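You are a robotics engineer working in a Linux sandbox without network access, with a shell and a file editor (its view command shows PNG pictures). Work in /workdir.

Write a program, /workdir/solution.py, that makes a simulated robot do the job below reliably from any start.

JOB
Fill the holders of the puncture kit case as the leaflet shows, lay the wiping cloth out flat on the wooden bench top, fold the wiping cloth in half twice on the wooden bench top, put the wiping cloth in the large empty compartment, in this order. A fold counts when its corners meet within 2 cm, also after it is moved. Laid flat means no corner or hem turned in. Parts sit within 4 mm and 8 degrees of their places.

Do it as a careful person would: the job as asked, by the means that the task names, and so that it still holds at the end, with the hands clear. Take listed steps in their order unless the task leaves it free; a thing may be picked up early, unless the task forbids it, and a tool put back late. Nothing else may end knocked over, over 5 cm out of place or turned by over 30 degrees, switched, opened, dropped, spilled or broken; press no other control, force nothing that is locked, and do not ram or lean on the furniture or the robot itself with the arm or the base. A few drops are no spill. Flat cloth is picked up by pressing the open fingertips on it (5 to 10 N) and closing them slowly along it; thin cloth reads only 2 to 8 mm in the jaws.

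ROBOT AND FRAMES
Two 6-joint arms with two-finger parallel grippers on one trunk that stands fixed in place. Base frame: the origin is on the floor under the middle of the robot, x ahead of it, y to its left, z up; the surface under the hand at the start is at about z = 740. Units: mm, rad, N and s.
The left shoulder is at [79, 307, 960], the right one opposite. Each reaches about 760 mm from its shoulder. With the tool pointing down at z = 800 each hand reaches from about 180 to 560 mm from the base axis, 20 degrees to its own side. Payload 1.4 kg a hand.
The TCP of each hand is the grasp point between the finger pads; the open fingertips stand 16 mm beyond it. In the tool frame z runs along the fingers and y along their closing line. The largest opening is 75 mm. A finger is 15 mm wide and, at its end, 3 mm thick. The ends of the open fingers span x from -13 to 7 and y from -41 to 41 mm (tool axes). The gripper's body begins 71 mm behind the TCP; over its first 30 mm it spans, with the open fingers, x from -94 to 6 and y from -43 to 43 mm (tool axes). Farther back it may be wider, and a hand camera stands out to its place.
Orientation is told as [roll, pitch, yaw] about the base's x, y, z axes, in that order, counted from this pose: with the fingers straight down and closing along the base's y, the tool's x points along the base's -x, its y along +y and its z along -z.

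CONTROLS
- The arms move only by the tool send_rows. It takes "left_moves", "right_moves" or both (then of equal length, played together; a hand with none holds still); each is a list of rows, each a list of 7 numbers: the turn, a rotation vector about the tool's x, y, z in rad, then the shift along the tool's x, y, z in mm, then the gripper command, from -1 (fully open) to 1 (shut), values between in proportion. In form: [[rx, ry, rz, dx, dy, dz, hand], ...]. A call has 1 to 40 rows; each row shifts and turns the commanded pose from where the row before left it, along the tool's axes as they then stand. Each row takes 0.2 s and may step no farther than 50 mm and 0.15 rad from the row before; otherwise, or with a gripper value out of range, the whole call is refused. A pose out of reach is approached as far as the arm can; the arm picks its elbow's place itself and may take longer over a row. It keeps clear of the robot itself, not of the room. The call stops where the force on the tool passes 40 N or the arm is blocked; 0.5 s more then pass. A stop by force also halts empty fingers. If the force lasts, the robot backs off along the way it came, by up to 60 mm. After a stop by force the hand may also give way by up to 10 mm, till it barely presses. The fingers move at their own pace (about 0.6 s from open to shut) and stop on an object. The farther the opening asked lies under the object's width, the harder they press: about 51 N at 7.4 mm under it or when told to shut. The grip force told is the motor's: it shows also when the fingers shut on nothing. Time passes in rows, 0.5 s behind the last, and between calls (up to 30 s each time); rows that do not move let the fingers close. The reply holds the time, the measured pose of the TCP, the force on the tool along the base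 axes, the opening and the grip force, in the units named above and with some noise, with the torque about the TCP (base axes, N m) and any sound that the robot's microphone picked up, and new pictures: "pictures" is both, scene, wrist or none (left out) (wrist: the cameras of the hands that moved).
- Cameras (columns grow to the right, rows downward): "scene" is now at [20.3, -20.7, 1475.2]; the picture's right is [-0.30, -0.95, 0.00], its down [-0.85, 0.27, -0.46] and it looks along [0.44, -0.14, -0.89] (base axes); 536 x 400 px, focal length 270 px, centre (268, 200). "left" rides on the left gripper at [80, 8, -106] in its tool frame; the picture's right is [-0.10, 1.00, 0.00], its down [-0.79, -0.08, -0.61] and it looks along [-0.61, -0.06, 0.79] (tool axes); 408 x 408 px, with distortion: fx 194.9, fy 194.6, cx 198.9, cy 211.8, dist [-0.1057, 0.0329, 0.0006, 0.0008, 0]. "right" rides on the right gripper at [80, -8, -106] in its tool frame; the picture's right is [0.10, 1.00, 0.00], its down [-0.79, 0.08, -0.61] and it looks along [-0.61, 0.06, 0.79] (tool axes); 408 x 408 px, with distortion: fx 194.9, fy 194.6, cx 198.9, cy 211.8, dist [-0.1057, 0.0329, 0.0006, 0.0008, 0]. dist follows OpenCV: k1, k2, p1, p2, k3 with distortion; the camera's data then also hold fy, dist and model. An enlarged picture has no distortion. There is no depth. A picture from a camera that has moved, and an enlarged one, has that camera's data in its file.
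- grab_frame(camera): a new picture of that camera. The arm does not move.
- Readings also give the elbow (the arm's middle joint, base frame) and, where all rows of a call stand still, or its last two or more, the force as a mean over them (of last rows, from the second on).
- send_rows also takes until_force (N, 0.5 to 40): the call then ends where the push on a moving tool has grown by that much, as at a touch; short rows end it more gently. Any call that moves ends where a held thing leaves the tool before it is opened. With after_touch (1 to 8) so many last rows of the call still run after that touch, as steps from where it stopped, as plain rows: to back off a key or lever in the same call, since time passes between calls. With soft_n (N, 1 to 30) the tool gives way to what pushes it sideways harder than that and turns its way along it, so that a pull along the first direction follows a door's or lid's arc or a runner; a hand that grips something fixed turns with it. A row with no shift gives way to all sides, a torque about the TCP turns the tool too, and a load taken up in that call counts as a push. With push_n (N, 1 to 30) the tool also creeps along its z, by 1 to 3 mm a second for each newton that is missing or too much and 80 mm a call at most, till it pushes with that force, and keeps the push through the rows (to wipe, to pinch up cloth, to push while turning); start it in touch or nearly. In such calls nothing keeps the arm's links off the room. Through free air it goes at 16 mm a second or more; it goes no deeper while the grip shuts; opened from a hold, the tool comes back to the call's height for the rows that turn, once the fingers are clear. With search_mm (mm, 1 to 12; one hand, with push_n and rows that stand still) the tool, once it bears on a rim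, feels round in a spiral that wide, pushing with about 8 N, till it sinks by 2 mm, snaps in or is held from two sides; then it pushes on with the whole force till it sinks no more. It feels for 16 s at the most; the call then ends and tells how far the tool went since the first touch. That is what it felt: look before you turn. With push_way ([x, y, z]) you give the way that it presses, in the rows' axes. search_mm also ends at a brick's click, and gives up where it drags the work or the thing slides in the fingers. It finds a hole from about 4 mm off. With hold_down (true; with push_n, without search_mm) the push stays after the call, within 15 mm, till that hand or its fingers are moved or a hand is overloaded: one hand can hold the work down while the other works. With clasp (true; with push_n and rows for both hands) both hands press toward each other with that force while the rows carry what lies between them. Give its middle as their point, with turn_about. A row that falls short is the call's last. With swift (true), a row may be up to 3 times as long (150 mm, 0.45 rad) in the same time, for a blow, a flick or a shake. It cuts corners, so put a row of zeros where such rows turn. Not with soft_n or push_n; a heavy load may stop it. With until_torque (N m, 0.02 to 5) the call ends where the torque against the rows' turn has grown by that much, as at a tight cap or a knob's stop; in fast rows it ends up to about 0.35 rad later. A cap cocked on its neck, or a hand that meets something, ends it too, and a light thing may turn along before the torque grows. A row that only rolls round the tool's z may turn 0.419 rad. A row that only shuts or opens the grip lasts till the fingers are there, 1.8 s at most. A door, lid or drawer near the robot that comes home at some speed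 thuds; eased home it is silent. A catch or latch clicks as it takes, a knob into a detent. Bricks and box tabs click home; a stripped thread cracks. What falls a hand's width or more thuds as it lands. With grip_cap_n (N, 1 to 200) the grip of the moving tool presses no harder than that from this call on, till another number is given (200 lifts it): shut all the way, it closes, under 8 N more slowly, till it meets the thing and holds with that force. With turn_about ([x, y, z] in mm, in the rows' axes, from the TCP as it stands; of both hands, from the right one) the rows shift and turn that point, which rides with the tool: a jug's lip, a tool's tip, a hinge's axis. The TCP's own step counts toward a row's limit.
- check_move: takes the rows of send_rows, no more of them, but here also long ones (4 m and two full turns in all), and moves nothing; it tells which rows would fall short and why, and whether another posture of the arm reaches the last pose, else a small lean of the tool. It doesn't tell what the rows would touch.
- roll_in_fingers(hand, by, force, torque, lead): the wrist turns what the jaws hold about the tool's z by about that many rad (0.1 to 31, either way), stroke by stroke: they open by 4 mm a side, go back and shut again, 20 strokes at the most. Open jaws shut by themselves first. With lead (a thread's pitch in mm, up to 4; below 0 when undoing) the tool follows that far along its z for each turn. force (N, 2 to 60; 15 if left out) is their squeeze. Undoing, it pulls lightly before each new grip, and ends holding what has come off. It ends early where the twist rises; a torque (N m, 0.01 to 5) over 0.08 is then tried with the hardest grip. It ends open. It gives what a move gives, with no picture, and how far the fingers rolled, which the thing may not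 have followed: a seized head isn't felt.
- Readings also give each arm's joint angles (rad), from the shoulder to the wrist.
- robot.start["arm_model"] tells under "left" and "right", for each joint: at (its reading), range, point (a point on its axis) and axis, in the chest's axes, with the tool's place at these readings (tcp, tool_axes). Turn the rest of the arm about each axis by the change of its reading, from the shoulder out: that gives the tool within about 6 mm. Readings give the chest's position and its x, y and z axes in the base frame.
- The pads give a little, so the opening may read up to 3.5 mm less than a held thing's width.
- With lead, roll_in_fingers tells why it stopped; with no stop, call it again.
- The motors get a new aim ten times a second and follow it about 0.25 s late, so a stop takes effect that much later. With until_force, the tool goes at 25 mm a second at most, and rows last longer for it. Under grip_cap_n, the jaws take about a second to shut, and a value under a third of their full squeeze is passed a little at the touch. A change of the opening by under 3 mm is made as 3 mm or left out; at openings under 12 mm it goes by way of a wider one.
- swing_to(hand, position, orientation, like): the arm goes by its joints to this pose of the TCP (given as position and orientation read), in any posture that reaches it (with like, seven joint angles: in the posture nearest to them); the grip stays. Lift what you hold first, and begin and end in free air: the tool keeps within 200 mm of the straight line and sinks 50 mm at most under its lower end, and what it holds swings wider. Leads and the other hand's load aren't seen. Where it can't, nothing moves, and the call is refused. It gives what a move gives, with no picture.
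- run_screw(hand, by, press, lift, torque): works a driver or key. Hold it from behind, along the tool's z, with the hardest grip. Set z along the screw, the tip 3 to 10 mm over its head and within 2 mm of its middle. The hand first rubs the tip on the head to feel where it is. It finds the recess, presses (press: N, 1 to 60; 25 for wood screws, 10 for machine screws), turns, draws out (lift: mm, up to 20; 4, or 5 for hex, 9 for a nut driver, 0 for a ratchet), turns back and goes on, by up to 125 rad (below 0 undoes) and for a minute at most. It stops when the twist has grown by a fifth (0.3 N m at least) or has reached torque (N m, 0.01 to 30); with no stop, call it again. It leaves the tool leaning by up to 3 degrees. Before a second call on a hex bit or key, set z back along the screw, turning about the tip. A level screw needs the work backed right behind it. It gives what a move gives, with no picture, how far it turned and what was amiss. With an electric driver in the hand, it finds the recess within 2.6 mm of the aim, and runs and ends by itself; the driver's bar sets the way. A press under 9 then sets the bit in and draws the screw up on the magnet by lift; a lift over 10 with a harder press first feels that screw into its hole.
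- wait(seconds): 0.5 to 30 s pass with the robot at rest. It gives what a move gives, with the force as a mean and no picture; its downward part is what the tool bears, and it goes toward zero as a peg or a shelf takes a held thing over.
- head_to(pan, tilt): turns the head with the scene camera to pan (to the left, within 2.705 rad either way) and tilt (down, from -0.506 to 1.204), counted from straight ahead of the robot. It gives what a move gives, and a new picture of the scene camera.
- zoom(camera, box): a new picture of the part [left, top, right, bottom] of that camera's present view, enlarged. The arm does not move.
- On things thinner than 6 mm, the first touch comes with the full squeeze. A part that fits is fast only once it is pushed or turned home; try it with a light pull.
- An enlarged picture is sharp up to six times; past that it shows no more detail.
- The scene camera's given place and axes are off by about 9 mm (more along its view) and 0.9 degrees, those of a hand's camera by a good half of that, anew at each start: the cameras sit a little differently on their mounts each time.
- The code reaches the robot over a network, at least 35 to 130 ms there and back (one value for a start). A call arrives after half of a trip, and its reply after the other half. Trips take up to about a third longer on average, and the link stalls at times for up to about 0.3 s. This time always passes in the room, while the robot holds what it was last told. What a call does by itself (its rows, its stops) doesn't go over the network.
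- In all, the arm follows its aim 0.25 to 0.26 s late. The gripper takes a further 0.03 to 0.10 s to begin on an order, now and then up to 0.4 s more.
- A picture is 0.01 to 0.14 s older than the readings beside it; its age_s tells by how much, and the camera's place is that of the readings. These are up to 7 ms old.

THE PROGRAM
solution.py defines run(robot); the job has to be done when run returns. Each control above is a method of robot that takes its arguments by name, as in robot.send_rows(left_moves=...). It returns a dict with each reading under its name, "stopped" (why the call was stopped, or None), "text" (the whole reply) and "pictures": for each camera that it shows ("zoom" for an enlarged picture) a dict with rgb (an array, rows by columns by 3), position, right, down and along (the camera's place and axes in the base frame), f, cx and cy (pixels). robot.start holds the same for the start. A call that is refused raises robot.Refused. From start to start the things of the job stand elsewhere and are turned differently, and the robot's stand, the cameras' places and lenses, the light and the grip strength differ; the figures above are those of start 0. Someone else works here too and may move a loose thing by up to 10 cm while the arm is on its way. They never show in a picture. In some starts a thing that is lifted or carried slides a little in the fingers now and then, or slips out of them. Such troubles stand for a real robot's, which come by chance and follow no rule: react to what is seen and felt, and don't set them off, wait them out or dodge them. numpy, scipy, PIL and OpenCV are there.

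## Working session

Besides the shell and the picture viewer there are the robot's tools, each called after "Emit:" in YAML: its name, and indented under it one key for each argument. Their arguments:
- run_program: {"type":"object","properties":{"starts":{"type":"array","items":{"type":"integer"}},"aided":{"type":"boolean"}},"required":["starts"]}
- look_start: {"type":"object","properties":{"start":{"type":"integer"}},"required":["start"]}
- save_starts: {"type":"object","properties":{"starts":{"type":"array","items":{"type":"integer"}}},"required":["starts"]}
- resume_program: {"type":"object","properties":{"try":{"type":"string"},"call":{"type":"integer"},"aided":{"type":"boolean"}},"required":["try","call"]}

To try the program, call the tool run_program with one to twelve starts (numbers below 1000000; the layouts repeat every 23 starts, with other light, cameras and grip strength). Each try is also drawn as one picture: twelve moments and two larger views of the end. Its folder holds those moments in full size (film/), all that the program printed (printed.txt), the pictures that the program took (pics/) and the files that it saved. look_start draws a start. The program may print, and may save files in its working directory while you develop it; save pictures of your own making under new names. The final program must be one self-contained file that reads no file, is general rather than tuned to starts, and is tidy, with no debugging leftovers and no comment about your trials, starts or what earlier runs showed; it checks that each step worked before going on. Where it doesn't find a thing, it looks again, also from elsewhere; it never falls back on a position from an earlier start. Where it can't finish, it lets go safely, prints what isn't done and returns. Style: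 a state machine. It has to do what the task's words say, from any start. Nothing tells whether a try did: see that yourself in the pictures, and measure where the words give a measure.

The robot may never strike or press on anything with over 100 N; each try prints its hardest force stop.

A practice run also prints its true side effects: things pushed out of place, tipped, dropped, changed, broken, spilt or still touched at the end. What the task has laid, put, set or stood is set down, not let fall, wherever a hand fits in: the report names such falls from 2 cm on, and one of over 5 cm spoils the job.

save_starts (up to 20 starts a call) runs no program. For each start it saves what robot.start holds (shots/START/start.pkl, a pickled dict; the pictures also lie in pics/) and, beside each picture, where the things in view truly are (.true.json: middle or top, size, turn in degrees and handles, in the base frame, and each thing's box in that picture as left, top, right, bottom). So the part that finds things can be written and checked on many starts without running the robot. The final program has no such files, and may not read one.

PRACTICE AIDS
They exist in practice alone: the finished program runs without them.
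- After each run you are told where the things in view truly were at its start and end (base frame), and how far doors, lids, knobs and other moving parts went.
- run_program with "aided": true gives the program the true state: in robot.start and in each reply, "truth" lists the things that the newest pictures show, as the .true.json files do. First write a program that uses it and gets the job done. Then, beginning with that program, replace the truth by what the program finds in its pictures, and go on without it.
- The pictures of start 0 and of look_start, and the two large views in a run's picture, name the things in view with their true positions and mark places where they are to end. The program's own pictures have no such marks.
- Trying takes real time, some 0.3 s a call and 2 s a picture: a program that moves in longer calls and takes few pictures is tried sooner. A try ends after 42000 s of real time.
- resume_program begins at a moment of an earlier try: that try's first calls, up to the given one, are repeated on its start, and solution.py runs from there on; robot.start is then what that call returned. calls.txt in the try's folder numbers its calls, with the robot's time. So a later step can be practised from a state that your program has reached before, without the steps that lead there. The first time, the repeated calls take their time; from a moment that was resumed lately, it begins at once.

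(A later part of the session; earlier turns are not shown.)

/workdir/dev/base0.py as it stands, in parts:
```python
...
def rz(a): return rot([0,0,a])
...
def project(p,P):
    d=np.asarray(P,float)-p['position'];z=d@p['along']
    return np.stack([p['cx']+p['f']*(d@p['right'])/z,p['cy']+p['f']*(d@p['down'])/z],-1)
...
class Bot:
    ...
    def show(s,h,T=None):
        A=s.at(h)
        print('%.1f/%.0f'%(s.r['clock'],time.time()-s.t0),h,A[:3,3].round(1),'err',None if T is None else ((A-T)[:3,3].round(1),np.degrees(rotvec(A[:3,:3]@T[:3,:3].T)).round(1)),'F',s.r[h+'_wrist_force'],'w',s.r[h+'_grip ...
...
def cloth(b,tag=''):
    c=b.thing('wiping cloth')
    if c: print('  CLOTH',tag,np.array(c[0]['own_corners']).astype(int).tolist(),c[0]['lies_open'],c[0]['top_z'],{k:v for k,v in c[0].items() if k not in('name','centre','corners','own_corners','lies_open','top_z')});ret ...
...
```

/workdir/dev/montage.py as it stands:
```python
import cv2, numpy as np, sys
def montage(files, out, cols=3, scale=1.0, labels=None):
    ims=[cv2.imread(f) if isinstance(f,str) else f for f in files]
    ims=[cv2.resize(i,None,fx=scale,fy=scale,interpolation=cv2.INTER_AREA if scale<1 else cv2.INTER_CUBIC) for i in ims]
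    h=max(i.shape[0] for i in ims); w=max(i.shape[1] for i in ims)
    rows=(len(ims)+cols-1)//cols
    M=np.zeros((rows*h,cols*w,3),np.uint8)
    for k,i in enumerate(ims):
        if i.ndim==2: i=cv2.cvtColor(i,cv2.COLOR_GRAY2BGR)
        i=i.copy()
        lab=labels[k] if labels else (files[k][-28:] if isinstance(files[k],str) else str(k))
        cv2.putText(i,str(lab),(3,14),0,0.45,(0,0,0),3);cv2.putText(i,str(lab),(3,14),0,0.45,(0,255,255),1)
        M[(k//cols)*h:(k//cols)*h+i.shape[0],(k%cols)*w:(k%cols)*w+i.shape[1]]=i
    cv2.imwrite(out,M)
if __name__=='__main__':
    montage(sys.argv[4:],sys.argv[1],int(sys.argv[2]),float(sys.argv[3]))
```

```bash
cd /workdir && cat > dev/t.py <<'E'
import pickle,glob,sys,cv2
sys.path.insert(0,'dev')
from montage import montage
d=pickle.load(open('runs/007_start8/cal.pkl','rb'))
montage([p['rgb'][...,::-1] for p in d['scene']],'tmp/m1.png',3,1)
montage([f[4]['rgb'][...,::-1] for f in d['fing'][:4]]+[f[4]['rgb'][...,::-1] for f in d['hand'][:8]],'tmp/m2.png',4,1)
print({k:v for k,v in d['fing'][0][4].items() if k!='rgb'},{k:v for k,v in d['fing'][0][3].items() if k!='rgb'})
print([f[1] for f in d['fing']])
E
python3 dev/t.py; sed -n 3,30p runs/007_start8/printed.txt | cut -c1-110
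```

```text
{'position': array([328.3,  69.6, 992.6]), 'right': array([0.728 , 0.685 , 0.0284]), 'down': array([ 0.4285, -0.4869,  0.7612]), 'along': array([ 0.5352, -0.542 , -0.6479]), 'f': 336.2, 'cx': 202.3, 'cy': 150.0, 'age_s': 0.035} {'position': array([328.3,  69.6, 992.6]), 'right': array([0.728 , 0.685 , 0.0284]), 'down': array([ 0.4285, -0.4869,  0.7612]), 'along': array([ 0.5352, -0.542 , -0.6479]), 'f': 194.9, 'cx': 198.9, 'cy': 211.8, 'fy': 194.6, 'dist': array([-0.1057,  0.0329,  0.0006,  0.0008,  0.    ]), 'model': 'radial', 'age_s': 0.045}
[74.9, 48.8, 26.1, 0.0, 74.6, 74.9, 48.8, 26.1, 0.0, 74.9]
11.2/9 left [400.1  -1.3 905. ] err (array([ 0.1, -1.3,  5. ]), array([ 0.1, -0.8,  0.2])) F [-1.9, 1.3, -0.1]
12.8/10 left [399.3  -1.1 901. ] err (array([-0.7, -1.1,  1. ]), array([-0.3,  0.2, -0.3])) F [-0.7, 1.6, -0.9
14.6/11 left [399.9  -1.4 898.3] err (array([-0.1, -1.4, -1.7]), array([-0.1,  0.3, -0.3])) F [0.1, -0.8, 0.8]
16.2/12 left [399.9   0.  898.2] err (array([-0.1,  0. , -1.8]), array([0.2, 0.2, 0.1])) F [-0.4, 0.4, -0.3] w
17.9/13 left [399.3   1.  896.6] err (array([-0.7,  1. , -3.4]), array([ 0.4,  0.1, -0. ])) F [0.0, -0.1, 0.5]
23.2/16 left [386.3  69.8 826. ] err (array([ 0.1,  0.7, -0.9]), array([ 0.3,  0.2, -0.2])) F [0.4, 0.3, -0.7]
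26.8/19 left [363.7  37.  860.2] err (array([ 1.4, -0.2,  4.2]), array([-0.7, -0.5,  0.5])) F [-0.3, 0.6, -0.7
30.4/21 left [443.1 -35.5 836.3] err (array([-0.6,  1.8, -5.2]), array([0.7, 0.4, 0.1])) F [1.1, -1.0, -0.2] w
35.2/24 left [ 388.3 -147.   882.7] err (array([1. , 0.9, 3.1]), array([-0.1, -0.5, -0.3])) F [1.0, -0.5, -0.3
39.4/26 left [417.7  42.7 872.6] err (array([-3.5, -1. , -3.6]), array([0.2, 0.6, 0.1])) F [1.7, -1.1, 0.6] w 
41.2/27 left [386.4 -45.3 898.3] err (array([ 0.8, -0.1,  4.5]), array([-0.9, -0.5,  0. ])) F [-0.5, 2.0, -0.5
46.2/29 left [434.5  24.6 835. ] err (array([ 2. , -2. ,  2.9]), array([ 0.3, -0.5, -0.9])) F [-0.5, 0.0, 1.0]
48.2/31 left [269.9  43.3 903.9] err (array([-0.1, -1.1, -1.8]), array([0.3, 0.9, 0.3])) F [1.4, -0.1, -0.1] w
50.4/32 left [ 322.6 -175.1  885.5] err (array([0.6, 1.1, 3.5]), array([-0.5, -0.6,  0.7])) F [-1.2, 1.3, 0.1]
52.0/33 left [ 323.5 -122.   876.1] err (array([-0.6,  0. , -5.2]), array([ 0.7,  0.2, -0.8])) F [1.6, -1.4, 0
55.4/35 left [289.4 -51.7 911.6] err (array([0.8, 0.9, 2.2]), array([-0.5,  0.5,  0.8])) F [-0.5, 0.3, -0.6] w
59.0/37 left [255.2  -3.3 912.3] err (array([ 0.6, -0.4,  0.2]), array([ 0.4,  0.1, -0.9])) F [0.0, -1.0, -0.3
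62.8/39 left [263.9  37.5 830.1] err (array([-1. ,  0.9,  1. ]), array([-0.5, -0.2,  0.7])) F [-1.3, 0.0, 0.5]
65.6/41 left [423.  -67.8 907.8] err (array([-1.5, -1.9,  1.4]), array([ 0.2, -0.1, -0.6])) F [-1.2, 1.8, -0.2
67.6/42 left [ 317.7 -159.3  839.1] err (array([ 0.3, -0.3, -0.3]), array([-0. , -0.3,  0.1])) F [0.0, 0.3, 0.
69.4/43 left [282.4 -80.  851.9] err (array([-0.3,  0.2, -5.4]), array([0.2, 0.7, 0.2])) F [-0.8, -0.3, 0.5] w
72.4/44 left [405.8  39.1 897.1] err (array([-0.6, -1.2,  6.2]), array([-0.3, -0.7,  0.1])) F [-1.6, 0.4, 0.4]
76.0/46 left [334.8 -26.2 913.6] err (array([ 2.3,  1.9, -4.3]), array([ 0.4,  0.6, -0.1])) F [1.1, -0.3, 0.6]
81.0/49 left [268.9 -52.7 837.3] err (array([ 0.1, -1.7,  2.9]), array([-0.5, -0.4,  0.3])) F [0.8, -0.1, 1.2]
85.4/51 left [354.9  75.1 877.1] err (array([ 1.6, -0.3, -2.7]), array([ 0.6, -0.1, -0.8])) F [-0.2, -0.6, -0.
89.4/53 left [332.5 -73.8 919.2] err (array([1.1, 1.4, 4.7]), array([-0.1, -0.1,  1. ])) F [-0.9, 1.1, -0.7] w
94.4/56 left [330.   78.8 837.2] err (array([ 0.1, -2.9, -2.6]), array([-0.1,  0.4, -0.8])) F [1.2, -0.3, 0.1]
100.8/60 left [ 299.2  333.2 1126.6] err (array([-0.8,  3.2, -3.4]), array([-0.1,  0.3,  0.5])) F [-0.6, -1.1,
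```

View /workdir/tmp/m1.png

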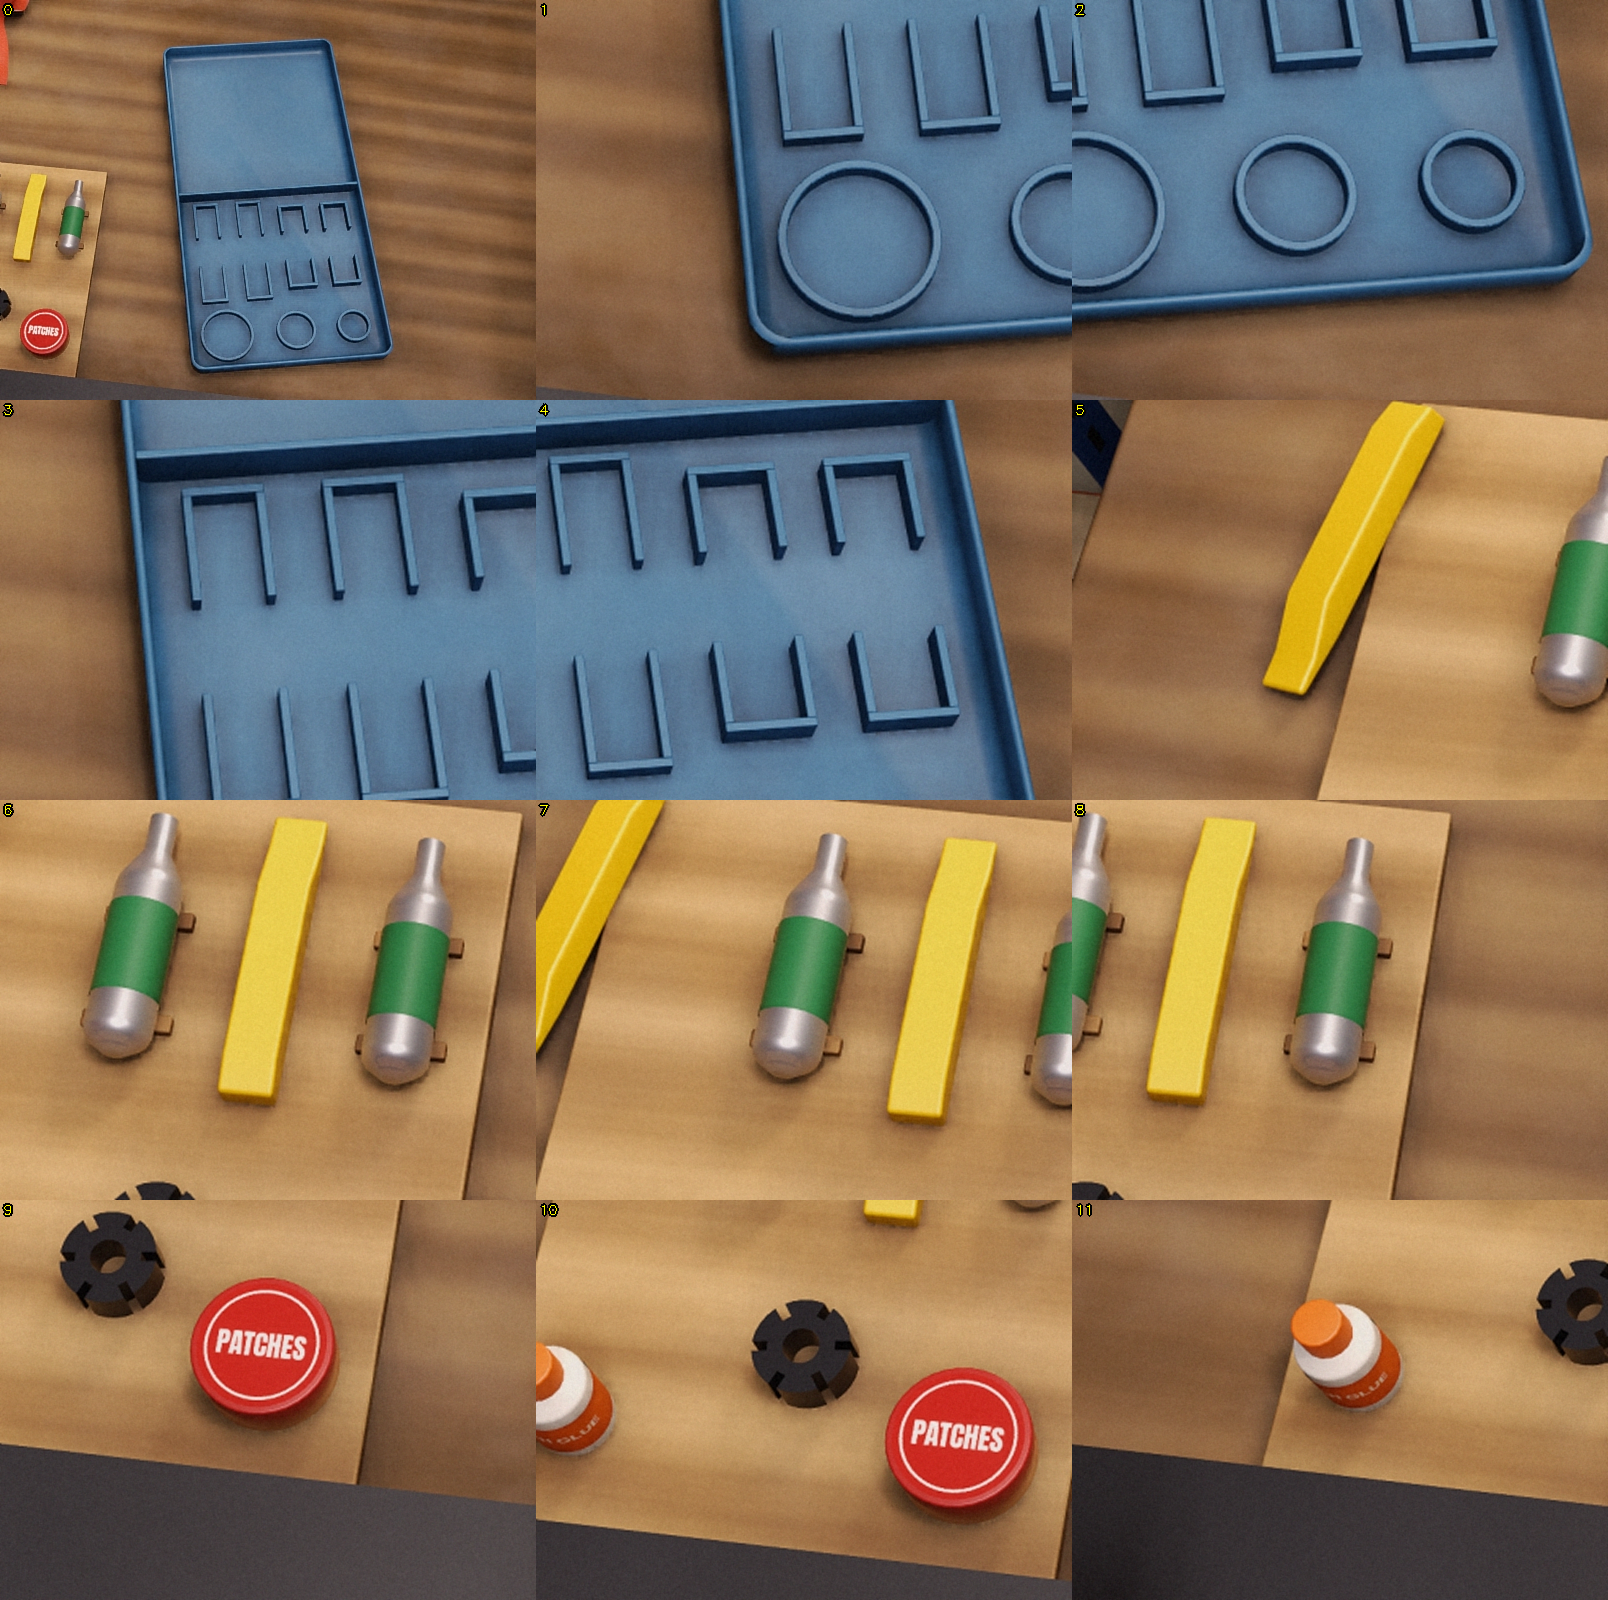

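View /workdir/tmp/m2.png

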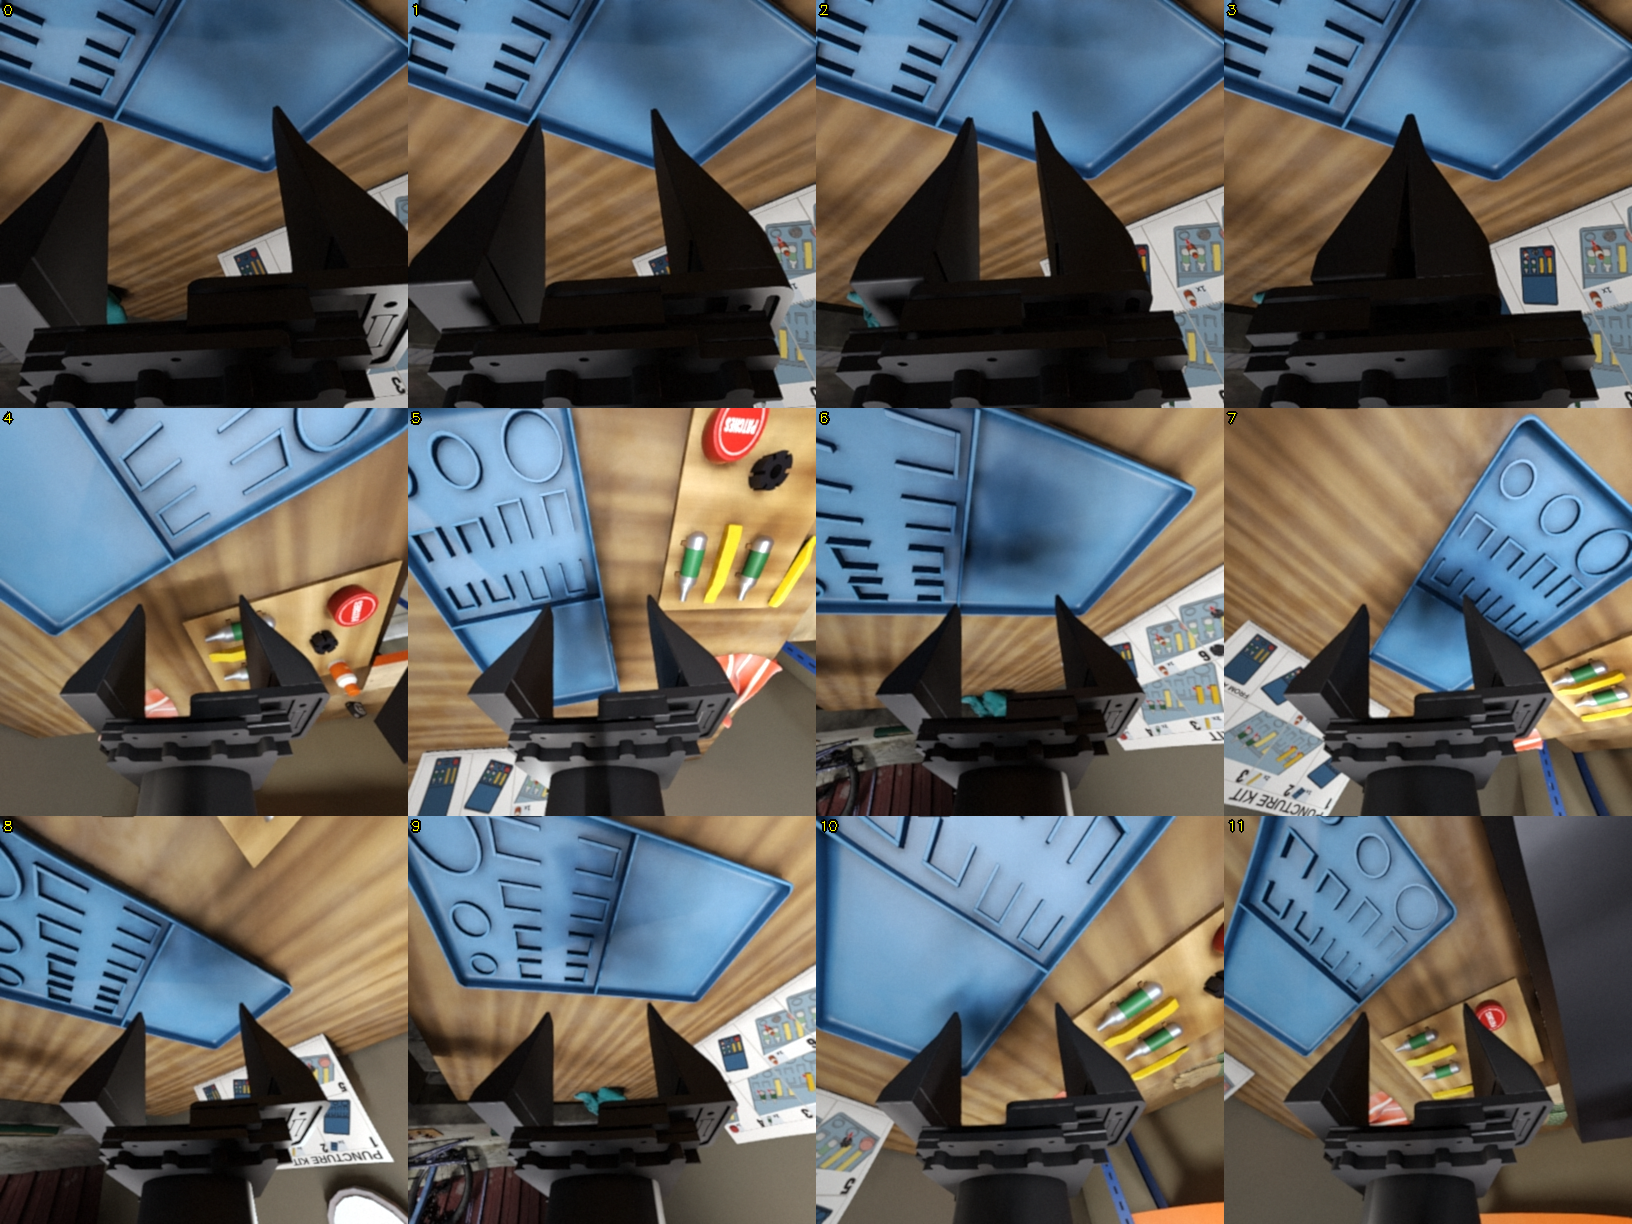

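```bash
cd /workdir && cat > dev/t.py <<'E'
exec(open('dev/base0.py').read())
d=pickle.load(open('runs/007_start8/cal.pkl','rb'))
c=d['truth'][0];R=rz(np.radians(c['yaw']+90))
S=6
U,V=np.meshgrid(25-np.arange(240*S)/S,120-np.arange(240*S)/S,indexing='ij')
P=np.stack([U,V,0*U],-1)@R.T+[*c['centre'][:2],750]
im=np.zeros((*U.shape,3),np.uint8)
for p in d['scene'][:5]:
    q=project(p,P).astype(np.float32)
    w=cv2.remap(p['rgb'],q,None,cv2.INTER_CUBIC);m=(q[...,0]>2)&(q[...,0]<533)&(q[...,1]>2)&(q[...,1]<397)
    im[m]=w[m]
im=np.ascontiguousarray(im[...,::-1])
cv2.imwrite('tmp/m1.png',cv2.convertScaleAbs(im,alpha=1.4))
E
python3 dev/t.py
```

```text
(no output)
```

View /workdir/tmp/m1.png

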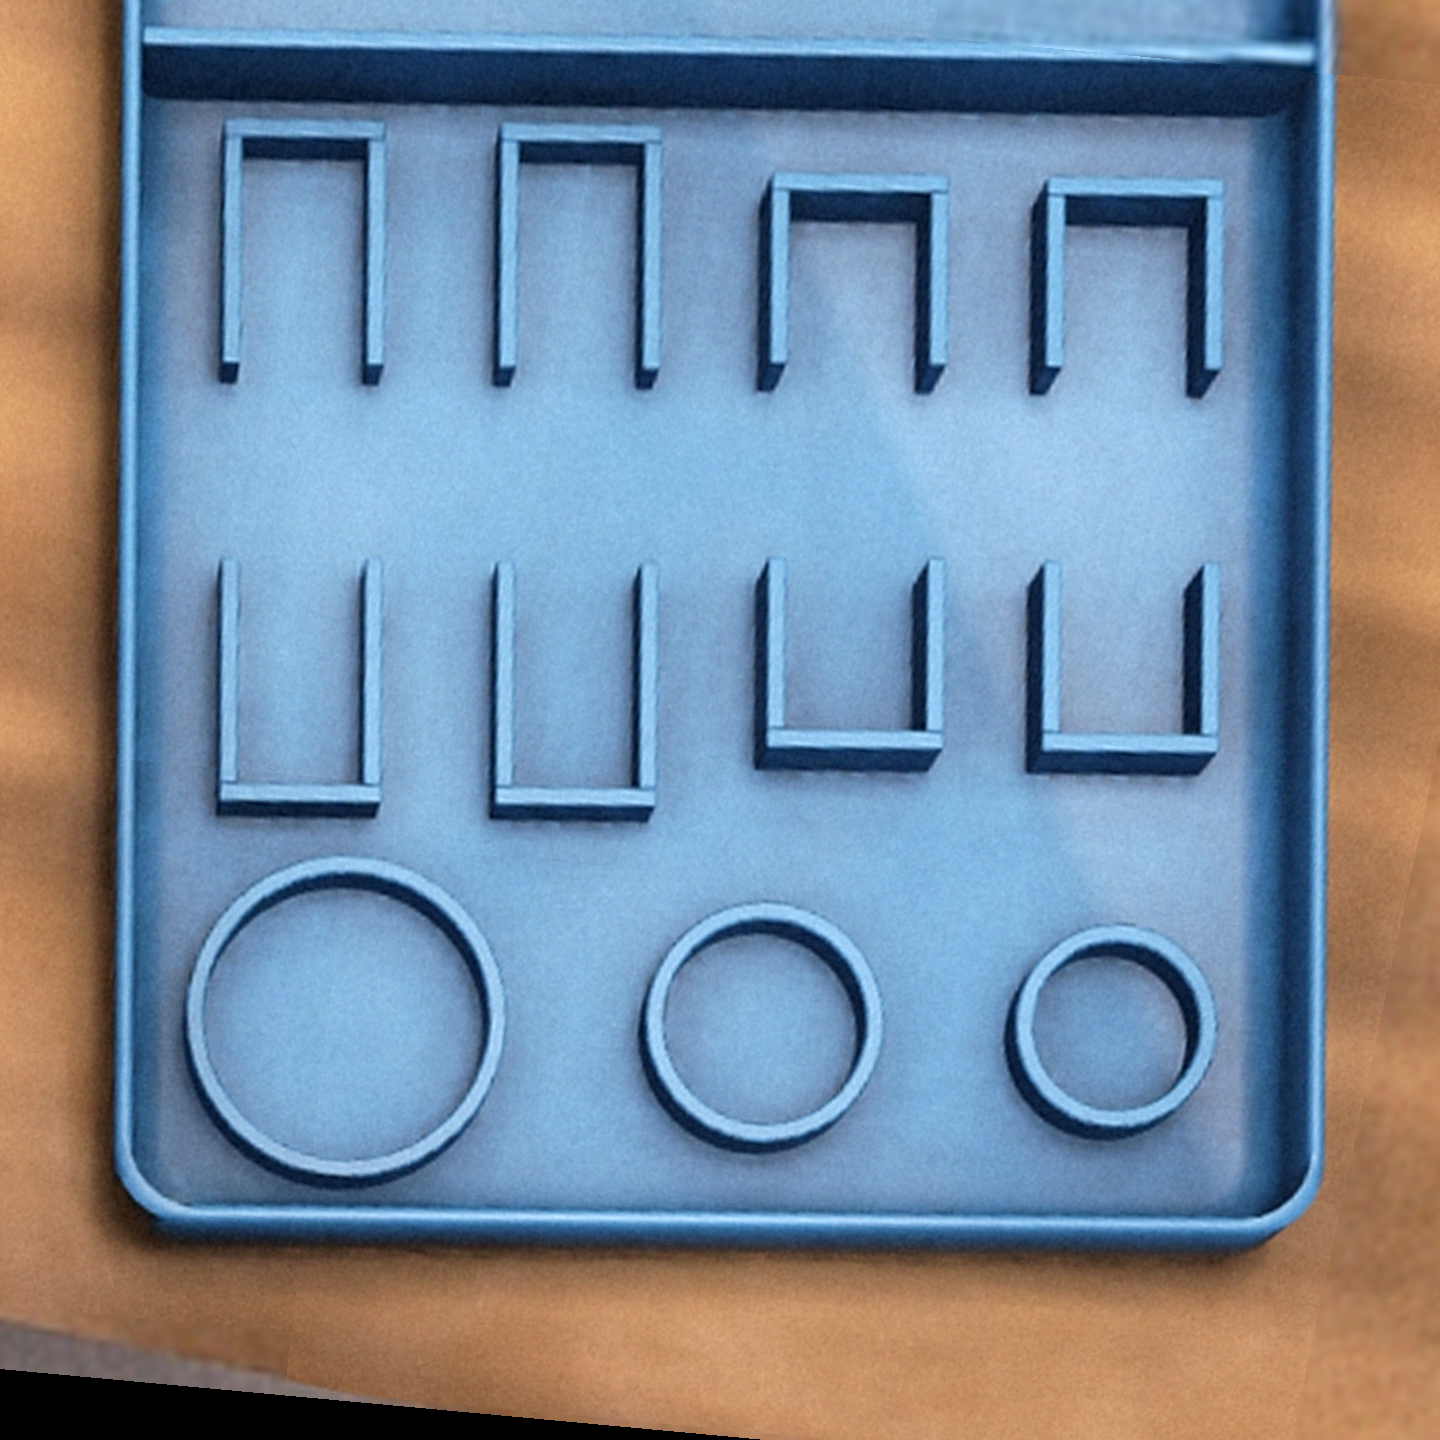

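```bash
mkdir -p /workdir/src && cd /workdir && cat > src/00_head.py <<'E'
"""Pack a puncture kit: fill the holders, then spread, fold and stow the wiping cloth.

Lengths are in mm and angles in rad. A pose is a 4 x 4 matrix in the base frame.
"""
import cv2
import numpy as np
from scipy import ndimage
from scipy.spatial.transform import Rotation

HANDS = ("left", "right")
BENCH_Z = 740.0
EX, EY, EZ = np.eye(3)


# ----------------------------------------------------------------------------- geometry

def unit(v):
    v = np.asarray(v, float)
    return v / (np.linalg.norm(v, axis=-1, keepdims=True) + 1e-12)


def wrap(angle):
    return (angle + np.pi) % (2 * np.pi) - np.pi


def heading(v):
    return np.arctan2(v[1], v[0])


def rot(v):
    return cv2.Rodrigues(np.array(v, float))[0]


def rotvec(R):
    return Rotation.from_matrix(R).as_rotvec()


def pose(R, p):
    T = np.eye(4)
    T[:3, :3], T[:3, 3] = R, p
    return T


def inverse(T):
    return pose(T[:3, :3].T, -T[:3, :3].T @ T[:3, 3])


def apply(T, points):
    return np.asarray(points, float) @ T[:3, :3].T + T[:3, 3]


def shifted(T, by):
    return pose(T[:3, :3], T[:3, 3] + by)


def stepped(T, step):
    """T after a step (turn, shift) along its own axes."""
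    return T @ pose(rot(step[:3]), step[3:])


def step_between(A, B):
    D = inverse(A) @ B
    return np.r_[rotvec(D[:3, :3]), D[:3, 3]]


def circle(radius, z, count=32):
    a = np.arange(count) * 2 * np.pi / count
    return np.c_[radius * np.cos(a), radius * np.sin(a), np.full(count, float(z))]

E
cat > src/20_view.py <<'E'

# ----------------------------------------------------------------------------- pictures

class View:
    """A picture with its camera's lens and pose."""

    def __init__(self, picture):
        self.rgb = np.asarray(picture["rgb"], np.float32)
        self.focal = np.array([picture["f"], picture.get("fy", picture["f"])])
        self.centre = np.array([picture["cx"], picture["cy"]]) - 0.5
        self.dist = np.asarray(picture.get("dist", np.zeros(5)), float)
        u, _, vt = np.linalg.svd(np.c_[picture["right"], picture["down"], picture["along"]])
        self.told = pose(u @ vt, picture["position"])
        self.pose = self.told
        self.size = np.array(self.rgb.shape[1::-1])
        self.clear = np.ones(self.rgb.shape[:2], np.float32)
        self.smooth = cv2.GaussianBlur(self.rgb, (0, 0), 0.8)

    def project(self, points):
        local = (points - self.pose[:3, 3]) @ self.pose[:3, :3]
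        xy = np.clip(local[..., :2] / np.maximum(local[..., 2:], 1.0), -8, 8)
        if self.dist.any():
            k1, k2, p1, p2 = self.dist[:4]
            r2 = (xy ** 2).sum(-1, keepdims=True)
            skew = 2 * (xy @ [p2, p1])[..., None]
            xy = xy * (1 + k1 * r2 + k2 * r2 ** 2 + skew) + r2 * [p2, p1]
        return xy * self.focal + self.centre

    def on_level(self, pixels, z):
        """The points at height z that these pixels show."""
        xy = (np.asarray(pixels, float) - self.centre) / self.focal
        if self.dist.any():
            xy = cv2.undistortPoints(xy.reshape(-1, 1, 2), np.eye(3), self.dist).reshape(xy.shape)
        rays = xy @ self.pose[:3, :2].T + self.pose[:3, 2]
        return self.pose[:3, 3] + rays * (z - self.pose[2, 3]) / np.minimum(rays[..., 2:], -0.02)

    def scale_at(self, point):
        """Pixels per mm."""
        return self.focal[0] / max((point - self.pose[:3, 3]) @ self.pose[:3, 2], 50.0)

    def shows(self, pixels, margin=3):
        inside = ((pixels > margin) & (pixels < self.size - 1 - margin)).all(-1)
        return inside & (sample(self.clear, pixels) > 0.99)


def sample(image, pixels):
    """Interpolated values of an image at an array of (column, row) places."""
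    grid = np.asarray(pixels, np.float32)
    if grid.size == 0:
        return np.zeros(grid.shape[:-1] + image.shape[2:], np.float32)
    values = cv2.remap(image, grid if grid.ndim == 3 else grid.reshape(-1, 1, 2), None,
                       cv2.INTER_LINEAR, borderMode=cv2.BORDER_REPLICATE)
    return values.reshape(grid.shape[:-1] + image.shape[2:])


def profiles(image, pixels, normals, offsets):
    return sample(image, pixels[:, None] + normals[:, None] * offsets[..., None])


def peaks(scores, offsets):
    """For each row of scores, the offset and the height of its highest point."""
    at = np.clip(scores.argmax(1), 1, len(offsets) - 2)
    before, top, after = (scores[np.arange(len(at)), at + k] for k in (-1, 0, 1))
    fine = np.clip(0.5 * (before - after) / np.minimum(before - 2 * top + after, -1e-6), -1, 1)
    height = np.where((top >= before) & (top >= after), top, 0.0)
    return offsets[at] + fine * (offsets[1] - offsets[0]), height


def outline(view, T, solid, spacing=4.0):
    """Points along the outline of a convex solid: on the solid, in the picture, outward normals."""
    pixels = view.project(apply(T, solid))
    hull = cv2.convexHull(pixels.astype(np.float32), returnPoints=False).ravel()
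    hull = np.r_[hull, hull[0]]
    sides = np.diff(pixels[hull], axis=0)
    run = np.r_[0, np.cumsum(np.linalg.norm(np.diff(solid[hull], axis=0), axis=1) * 1e-6
                             + np.linalg.norm(sides, axis=1))]
    count = int(np.clip(run[-1] / spacing, 12, 500))
    at = (np.arange(count) + 0.5) * run[-1] / count
    points = np.stack([np.interp(at, run, solid[hull, k]) for k in range(3)], 1)
    normals = unit(sides[np.searchsorted(run, at) - 1]) @ [[0, -1], [1, 0]]
    return points, view.project(apply(T, points)), normals


class Edges:
    """Model points with the places across their edges at which a view shows them."""

    def __init__(self, view, points, normals, seen, weights):
        keep = weights > 0
        self.view, self.sought = view, len(points)
        self.points, self.normals = points[keep], normals[keep]
        self.seen, self.weights = seen[keep], weights[keep]

    def errors(self, T):
        return ((self.view.project(apply(T, self.points)) - self.seen) * self.normals).sum(1)


def solve_pose(T, edges, prior, prior_info, tolerance):
    """Robust least squares for a pose; gives it with the information that the edges hold."""
    def errors(at):
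        return np.concatenate([e.errors(at) for e in edges])

    weights = np.concatenate([e.weights for e in edges])
    nudges = np.diag([1e-4] * 3 + [1e-2] * 3)
    for limit in (2.0 * tolerance, 1.4 * tolerance, tolerance):
        error = errors(T)
        slope = np.stack([(errors(stepped(T, n)) - error) / n.sum() for n in nudges], 1)
        weighted = slope.T * (weights / (1 + (error / limit) ** 2) ** 2 / max(tolerance, 1.0) ** 2)
        info = weighted @ slope
        pull = weighted @ error + prior_info @ step_between(prior, T)
        T = stepped(T, -np.linalg.solve(info + prior_info, pull))
    return T, info


def agreement(T, edges, tolerance=1.5):
    """How many of the model's points lie on an edge, and how many were sought."""
    return sum((np.abs(e.errors(T)) < tolerance).sum() for e in edges), sum(e.sought for e in edges)


def spread_info(turn, shift):
    return np.diag(1.0 / np.r_[np.broadcast_to(turn, 3), np.broadcast_to(shift, 3)] ** 2)

E
cat > dev/casefit.py <<'E'
import pickle,time
for f in ('00_head','20_view'): exec(open(f'/workdir/src/{f}.py').read())
np.set_printoptions(precision=2,suppress=True,linewidth=170)
PAR=dict(su=-63,v0=69,v1=23,v2=-23,v3=-69,lw=10.5,ll=53.5,lh=6.5,cw=11.75,cl=44.5,ch=10,gap=16,ru=-156,rv0=61,rv1=-9,rv2=-67,r0=23.6,r1=17,r2=14,h0=8,h1=8,h2=8,du=0,dh=18,t=3,rt=3)
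def walls(p):
    out=[]
    def face(a,b,n,h,k):
        for s in (np.arange(k)+.5)/k: out.append([*(np.array(a)*(1-s)+np.array(b)*s),*n,h])
    t=p['t']
    for i in range(4):
        v=p['v%d'%i];w,l,h=(p['lw'],p['ll'],p['lh']) if i<2 else (p['cw'],p['cl'],p['ch']);u=p['su']
        for e in (-1,1):
            face((u+e*l,v-w+1),(u+e*l,v+w-1),(-e,0),h,6);face((u+e*(l+t),v-w-2),(u+e*(l+t),v+w+2),(e,0),h,8)
            for s in (-1,1):
                face((u+e*(p['gap']+1),v+s*w),(u+e*(l-1),v+s*w),(0,-s),h,9);face((u+e*(p['gap']+1),v+s*(w+t)),(u+e*(l+2),v+s*(w+t)),(0,s),h,10)
    for i in range(3):
        for d in circle(1,0,40)[:,:2]:
            c=np.array([p['ru'],p['rv%d'%i]]);r=p['r%d'%i]
            out.append([*(c+d*r),*-d,p['h%d'%i]]);out.append([*(c+d*(r+p['rt'])),*d,p['h%d'%i]])
    for e in (-1,1): face((p['du']+e*1.5,-90),(p['du']+e*1.5,90),(e,0),p['dh'],40)
    return np.array(out,float)
def rounded(a,b,r,z):
    c=circle(r,z,32)@rot([0,0,0.001]).T
    return c+np.sign(c)*[a-r,b-r,0]
SHELL=np.r_[rounded(195,100,12,20.5),rounded(194,99,11,22),rounded(195,100,12,4),rounded(193,98,10,0)]
def blueness(v):
    r,g,b=np.moveaxis(v.smooth,-1,0);return (b-r)/(r+g+b+45)
def shell_edges(v,T,reach):
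    P,q,n=outline(v,T,SHELL,5);k=v.shows(q)&(apply(inverse(v.pose)@T,P)[:,2]>30);P,q,n=P[k],q[k],n[k]
    o=np.arange(-reach-1,reach+1.01,1.)
    B=np.clip(blueness(v),-0.12,0.12)
    a=profiles(B,q,n,o-2);b=profiles(B,q,n,o+2)
    off,h=peaks(np.minimum(a,-b)+0.3*(a-b),o)
    return Edges(v,P,n,q+n*off[:,None],(h>0.05)*0.2)
def wall_geometry(v,T,W):
    top=np.c_[W[:,:2],4+W[:,4]];foot=np.c_[W[:,:2],np.full(len(W),4.)];N=np.c_[W[:,2:4],0*W[:,0]]
    eye=apply(inverse(T),v.pose[:3,3])
    qt,qf,qa=(v.project(apply(T,p)) for p in (top,foot,top+np.cross(EZ,N)))
    n=unit(qa-qt)@[[0,-1],[1,0]];w=((qf-qt)*n).sum(1);n*=np.sign(w)[:,None];w=abs(w)
    k=(((eye-top)*N).sum(1)>0)&v.shows(qt)&v.shows(qf)&(w>0.5)&(apply(inverse(v.pose)@T,top)[:,2]>30)
    return top,foot,qt,qf,n,w,k
def wall_edges(v,T,W,reach):
    top,foot,qt,qf,n,w,k=wall_geometry(v,T,W)
    top,foot,qt,qf,n,w=(a[k] for a in (top,foot,qt,qf,n,w))
    G=np.log(v.smooth[...,1:].mean(-1)+150);B=blueness(v)
    o=np.arange(-reach-1,reach+1.01,0.5);half=np.maximum(w/2,1.3)[:,None]
    mid=(top+foot)/2;q=(qt+qf)/2
    fall=profiles(G,q,n,o-half-1)-profiles(G,q,n,o-half+1);rise=profiles(G,q,n,o+half+1)-profiles(G,q,n,o+half-1)
    blue=(profiles(B,q,n,o-half-2)>0.03)&(profiles(B,q,n,o+half+2)>0.03)
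    off,h=peaks((fall+np.clip(7.5-w,0.3,1)[:,None]*rise),o)
    h=h*blue[np.arange(len(h)),np.clip(np.round((off-o[0])*2).astype(int),0,len(o)-1)]
    wide=(w>6.5)[:,None];P=np.where(wide,top,mid)
    e=Edges(v,P,n,v.project(apply(T,P))+n*off[:,None],np.clip((h-0.03)/0.1,0,1))
    e.idx=np.nonzero(k)[0][h>0.03];e.wide=wide[h>0.03]
    return e
def fit_case(v,T,W,coarse=True):
    T0=T;I=spread_info(0.1,30)
    if coarse:
        for reach in (30,30,20,12,8,6):
            T,_=solve_pose(T,[shell_edges(v,T,reach)],T0,I*0.1,reach/2)
    for reach in (6,4,3,2,2):
        E=[shell_edges(v,T,reach),wall_edges(v,T,W,reach)]
        T,info=solve_pose(T,E,T0,I,reach/3)
    return T,info,E
def draw(v,T,W,E=None):
    im=cv2.resize(v.rgb[...,::-1].astype(np.uint8),None,fx=2,fy=2)
    for e in E:
        for q,r in zip(v.project(apply(T,e.points)),e.errors(T)): cv2.circle(im,tuple(int(x) for x in (q*2+1)),1,(0,255,0) if abs(r)<1 else (0,0,255),-1)
    return im
if __name__=='__main__':
  W=walls(PAR);res=[];ims=[]
  for s in (8,11,16):
    d=pickle.load(open(f'runs/007_start{s}/cal.pkl','rb'));c=d['truth'][0];T0=pose(rot(EZ*np.radians(c['yaw']+90)),[*c['centre'][:2],740])
    v=View(d['scene'][0]);Ts,info,E=fit_case(v,T0,W);print(s,'scene',step_between(T0,Ts)*[57,57,57,1,1,1],agreement(Ts,E,1))
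    res.append((s,'scene',None,v,Ts))
    for p in d['scene'][1:5]:
        v=View(p);T,info,E=fit_case(v,Ts,W,False);res.append((s,'scene',None,v,T))
    for h in d['hand']:
        v=View(h[4]);t=time.time();T,info,E=fit_case(v,T0,W)
        true=T0@inverse(T)@v.pose;a=agreement(T,E[1:],1)
        if s==8: print(h[0],step_between(v.pose,true)*[57,57,57,1,1,1],a[0],a[1],'%.2f'%(time.time()-t))
        if a[0]>0.6*a[1] and a[0]>80: res.append((s,h[0],h,v,T))
        if s==8: ims.append(draw(v,T,W,E))
  pickle.dump([(a,b,c,dict(v.__dict__),T) for a,b,c,v,T in res],open('tmp/casefits.pkl','wb'));print(len(res))
  from montage import montage
  montage(ims[:6],'tmp/m1.png',3,0.65)
E
python3 dev/casefit.py
```

```text
8 scene [ 0.81 -0.24 -0.42  9.69  0.67  1.11] (np.int64(460), 537)
left [-1.03 -1.15  0.16  6.92 -4.01 -5.36] 85 103 0.04
left [-1.77  0.26  0.89  3.36 -1.38 -0.12] 260 268 0.05
left [-0.98  1.14  1.72  4.63 -2.31 -2.56] 174 182 0.04
left [-1.16 -1.09  0.12  9.55 -4.57 -2.1 ] 265 331 0.05
left [ -0.43   1.88   2.27  -7.55   1.43 -12.71] 147 312 0.05
left [-0.54  0.56  1.67  6.82 -0.07 -0.51] 311 328 0.05
left [-2.38 -1.84 -0.27  8.99 -8.11 -4.5 ] 117 138 0.04
left [-1.38 -1.29 -0.21  6.65 -4.79 -4.04] 260 265 0.04
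left [-0.91 -1.03 -0.03  9.57 -2.16 -2.95] 235 336 0.04
left [-0.81 -1.43  0.27 11.17 -3.47 -4.55] 281 325 0.05
left [-1.65  0.56  1.49  3.42 -4.09  0.07] 303 309 0.05
left [-1.4  -1.56  0.25  9.22 -4.76 -2.81] 285 294 0.05
left [-1.7   0.98  1.23  4.86 -1.8  -2.3 ] 289 362 0.04
left [-1.22 -0.38  0.86  5.45 -5.04 -2.02] 171 171 0.04
left [-1.13 -1.28  0.18 10.11 -3.8  -2.58] 277 358 0.05
left [-2.03 -0.96  0.57  8.13 -8.   -2.73] 287 319 0.05
left [-1.37  0.87  1.65  2.28 -1.17 -1.85] 310 335 0.05
left [-1.19 -0.52  0.64  4.51 -2.95 -2.65] 259 287 0.05
left [-0.78  0.99  1.74  6.85 -1.63 -0.8 ] 313 359 0.05
left [-1.61 -0.7   0.62  5.67 -3.26 -1.79] 220 229 0.05
left [-0.53  0.54  1.71  6.22  0.25 -0.69] 281 293 0.05
left [-1.34 -1.57  0.13  7.81 -3.92 -2.82] 183 193 0.04
right [  0.36   5.1    0.28 -12.28  -8.17 -11.71] 309 321 0.05
right [-4.13  2.12 -2.15 -0.52 -8.92 -4.58] 187 191 0.05
right [-3.99  1.84 -2.21  3.21 -9.    2.95] 152 152 0.04
right [ -4.85  -0.83  -3.21   4.9  -11.42 -12.9 ] 218 299 0.05
right [ -2.76   4.14  -0.62   0.74 -12.51  -4.72] 261 314 0.05
right [  0.87   4.79   0.09 -13.54  -6.52 -10.3 ] 207 229 0.04
right [-2.72  0.37 -3.55 -1.04  2.56  0.56] 271 286 0.05
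right [ -4.18   2.46  -1.62   2.78 -12.31  -2.62] 278 347 0.04
right [-3.91  1.01 -2.94  3.02 -6.13 -2.47] 330 350 0.05
right [-3.84  0.82 -2.98  0.32 -9.06 -1.53] 306 327 0.05
right [ 1.26  0.15 -1.74  1.32 -7.38 -0.52] 68 221 0.04
right [-3.74  0.96 -2.63  3.41 -4.79  0.24] 329 352 0.04
right [-3.31  0.4  -3.14  1.66 -2.4   2.62] 292 331 0.04
right [ -4.38   1.13  -2.49   3.16 -11.89  -1.68] 285 336 0.04
right [-2.45 -0.9  -3.82 -0.37  1.58 -1.42] 285 362 0.04
right [ -3.51   3.53  -0.76  -1.72 -12.15  -5.12] 286 305 0.04
right [ -0.54   5.25   0.35 -10.25  -9.32 -11.59] 280 308 0.04
right [  1.91   5.03   0.01 -15.36  -3.07 -13.8 ] 248 264 0.04
right [ -0.74   4.94   0.44  -7.97 -10.11  -9.8 ] 292 320 0.04
right [-2.98  1.48 -3.03  3.28 -6.54 -3.5 ] 53 69 0.04
right [ -0.66   5.21   0.28  -9.58  -9.98 -12.3 ] 301 357 0.05
right [ -0.47   5.12   0.27 -11.26  -6.56 -13.44] 262 280 0.05
11 scene [ 0.36 -0.09 -0.49  0.55 -1.72 26.18] (np.int64(403), 485)
16 scene [ 0.16  1.12 -1.   -9.6   1.85  0.  ] (np.int64(433), 522)
137
```

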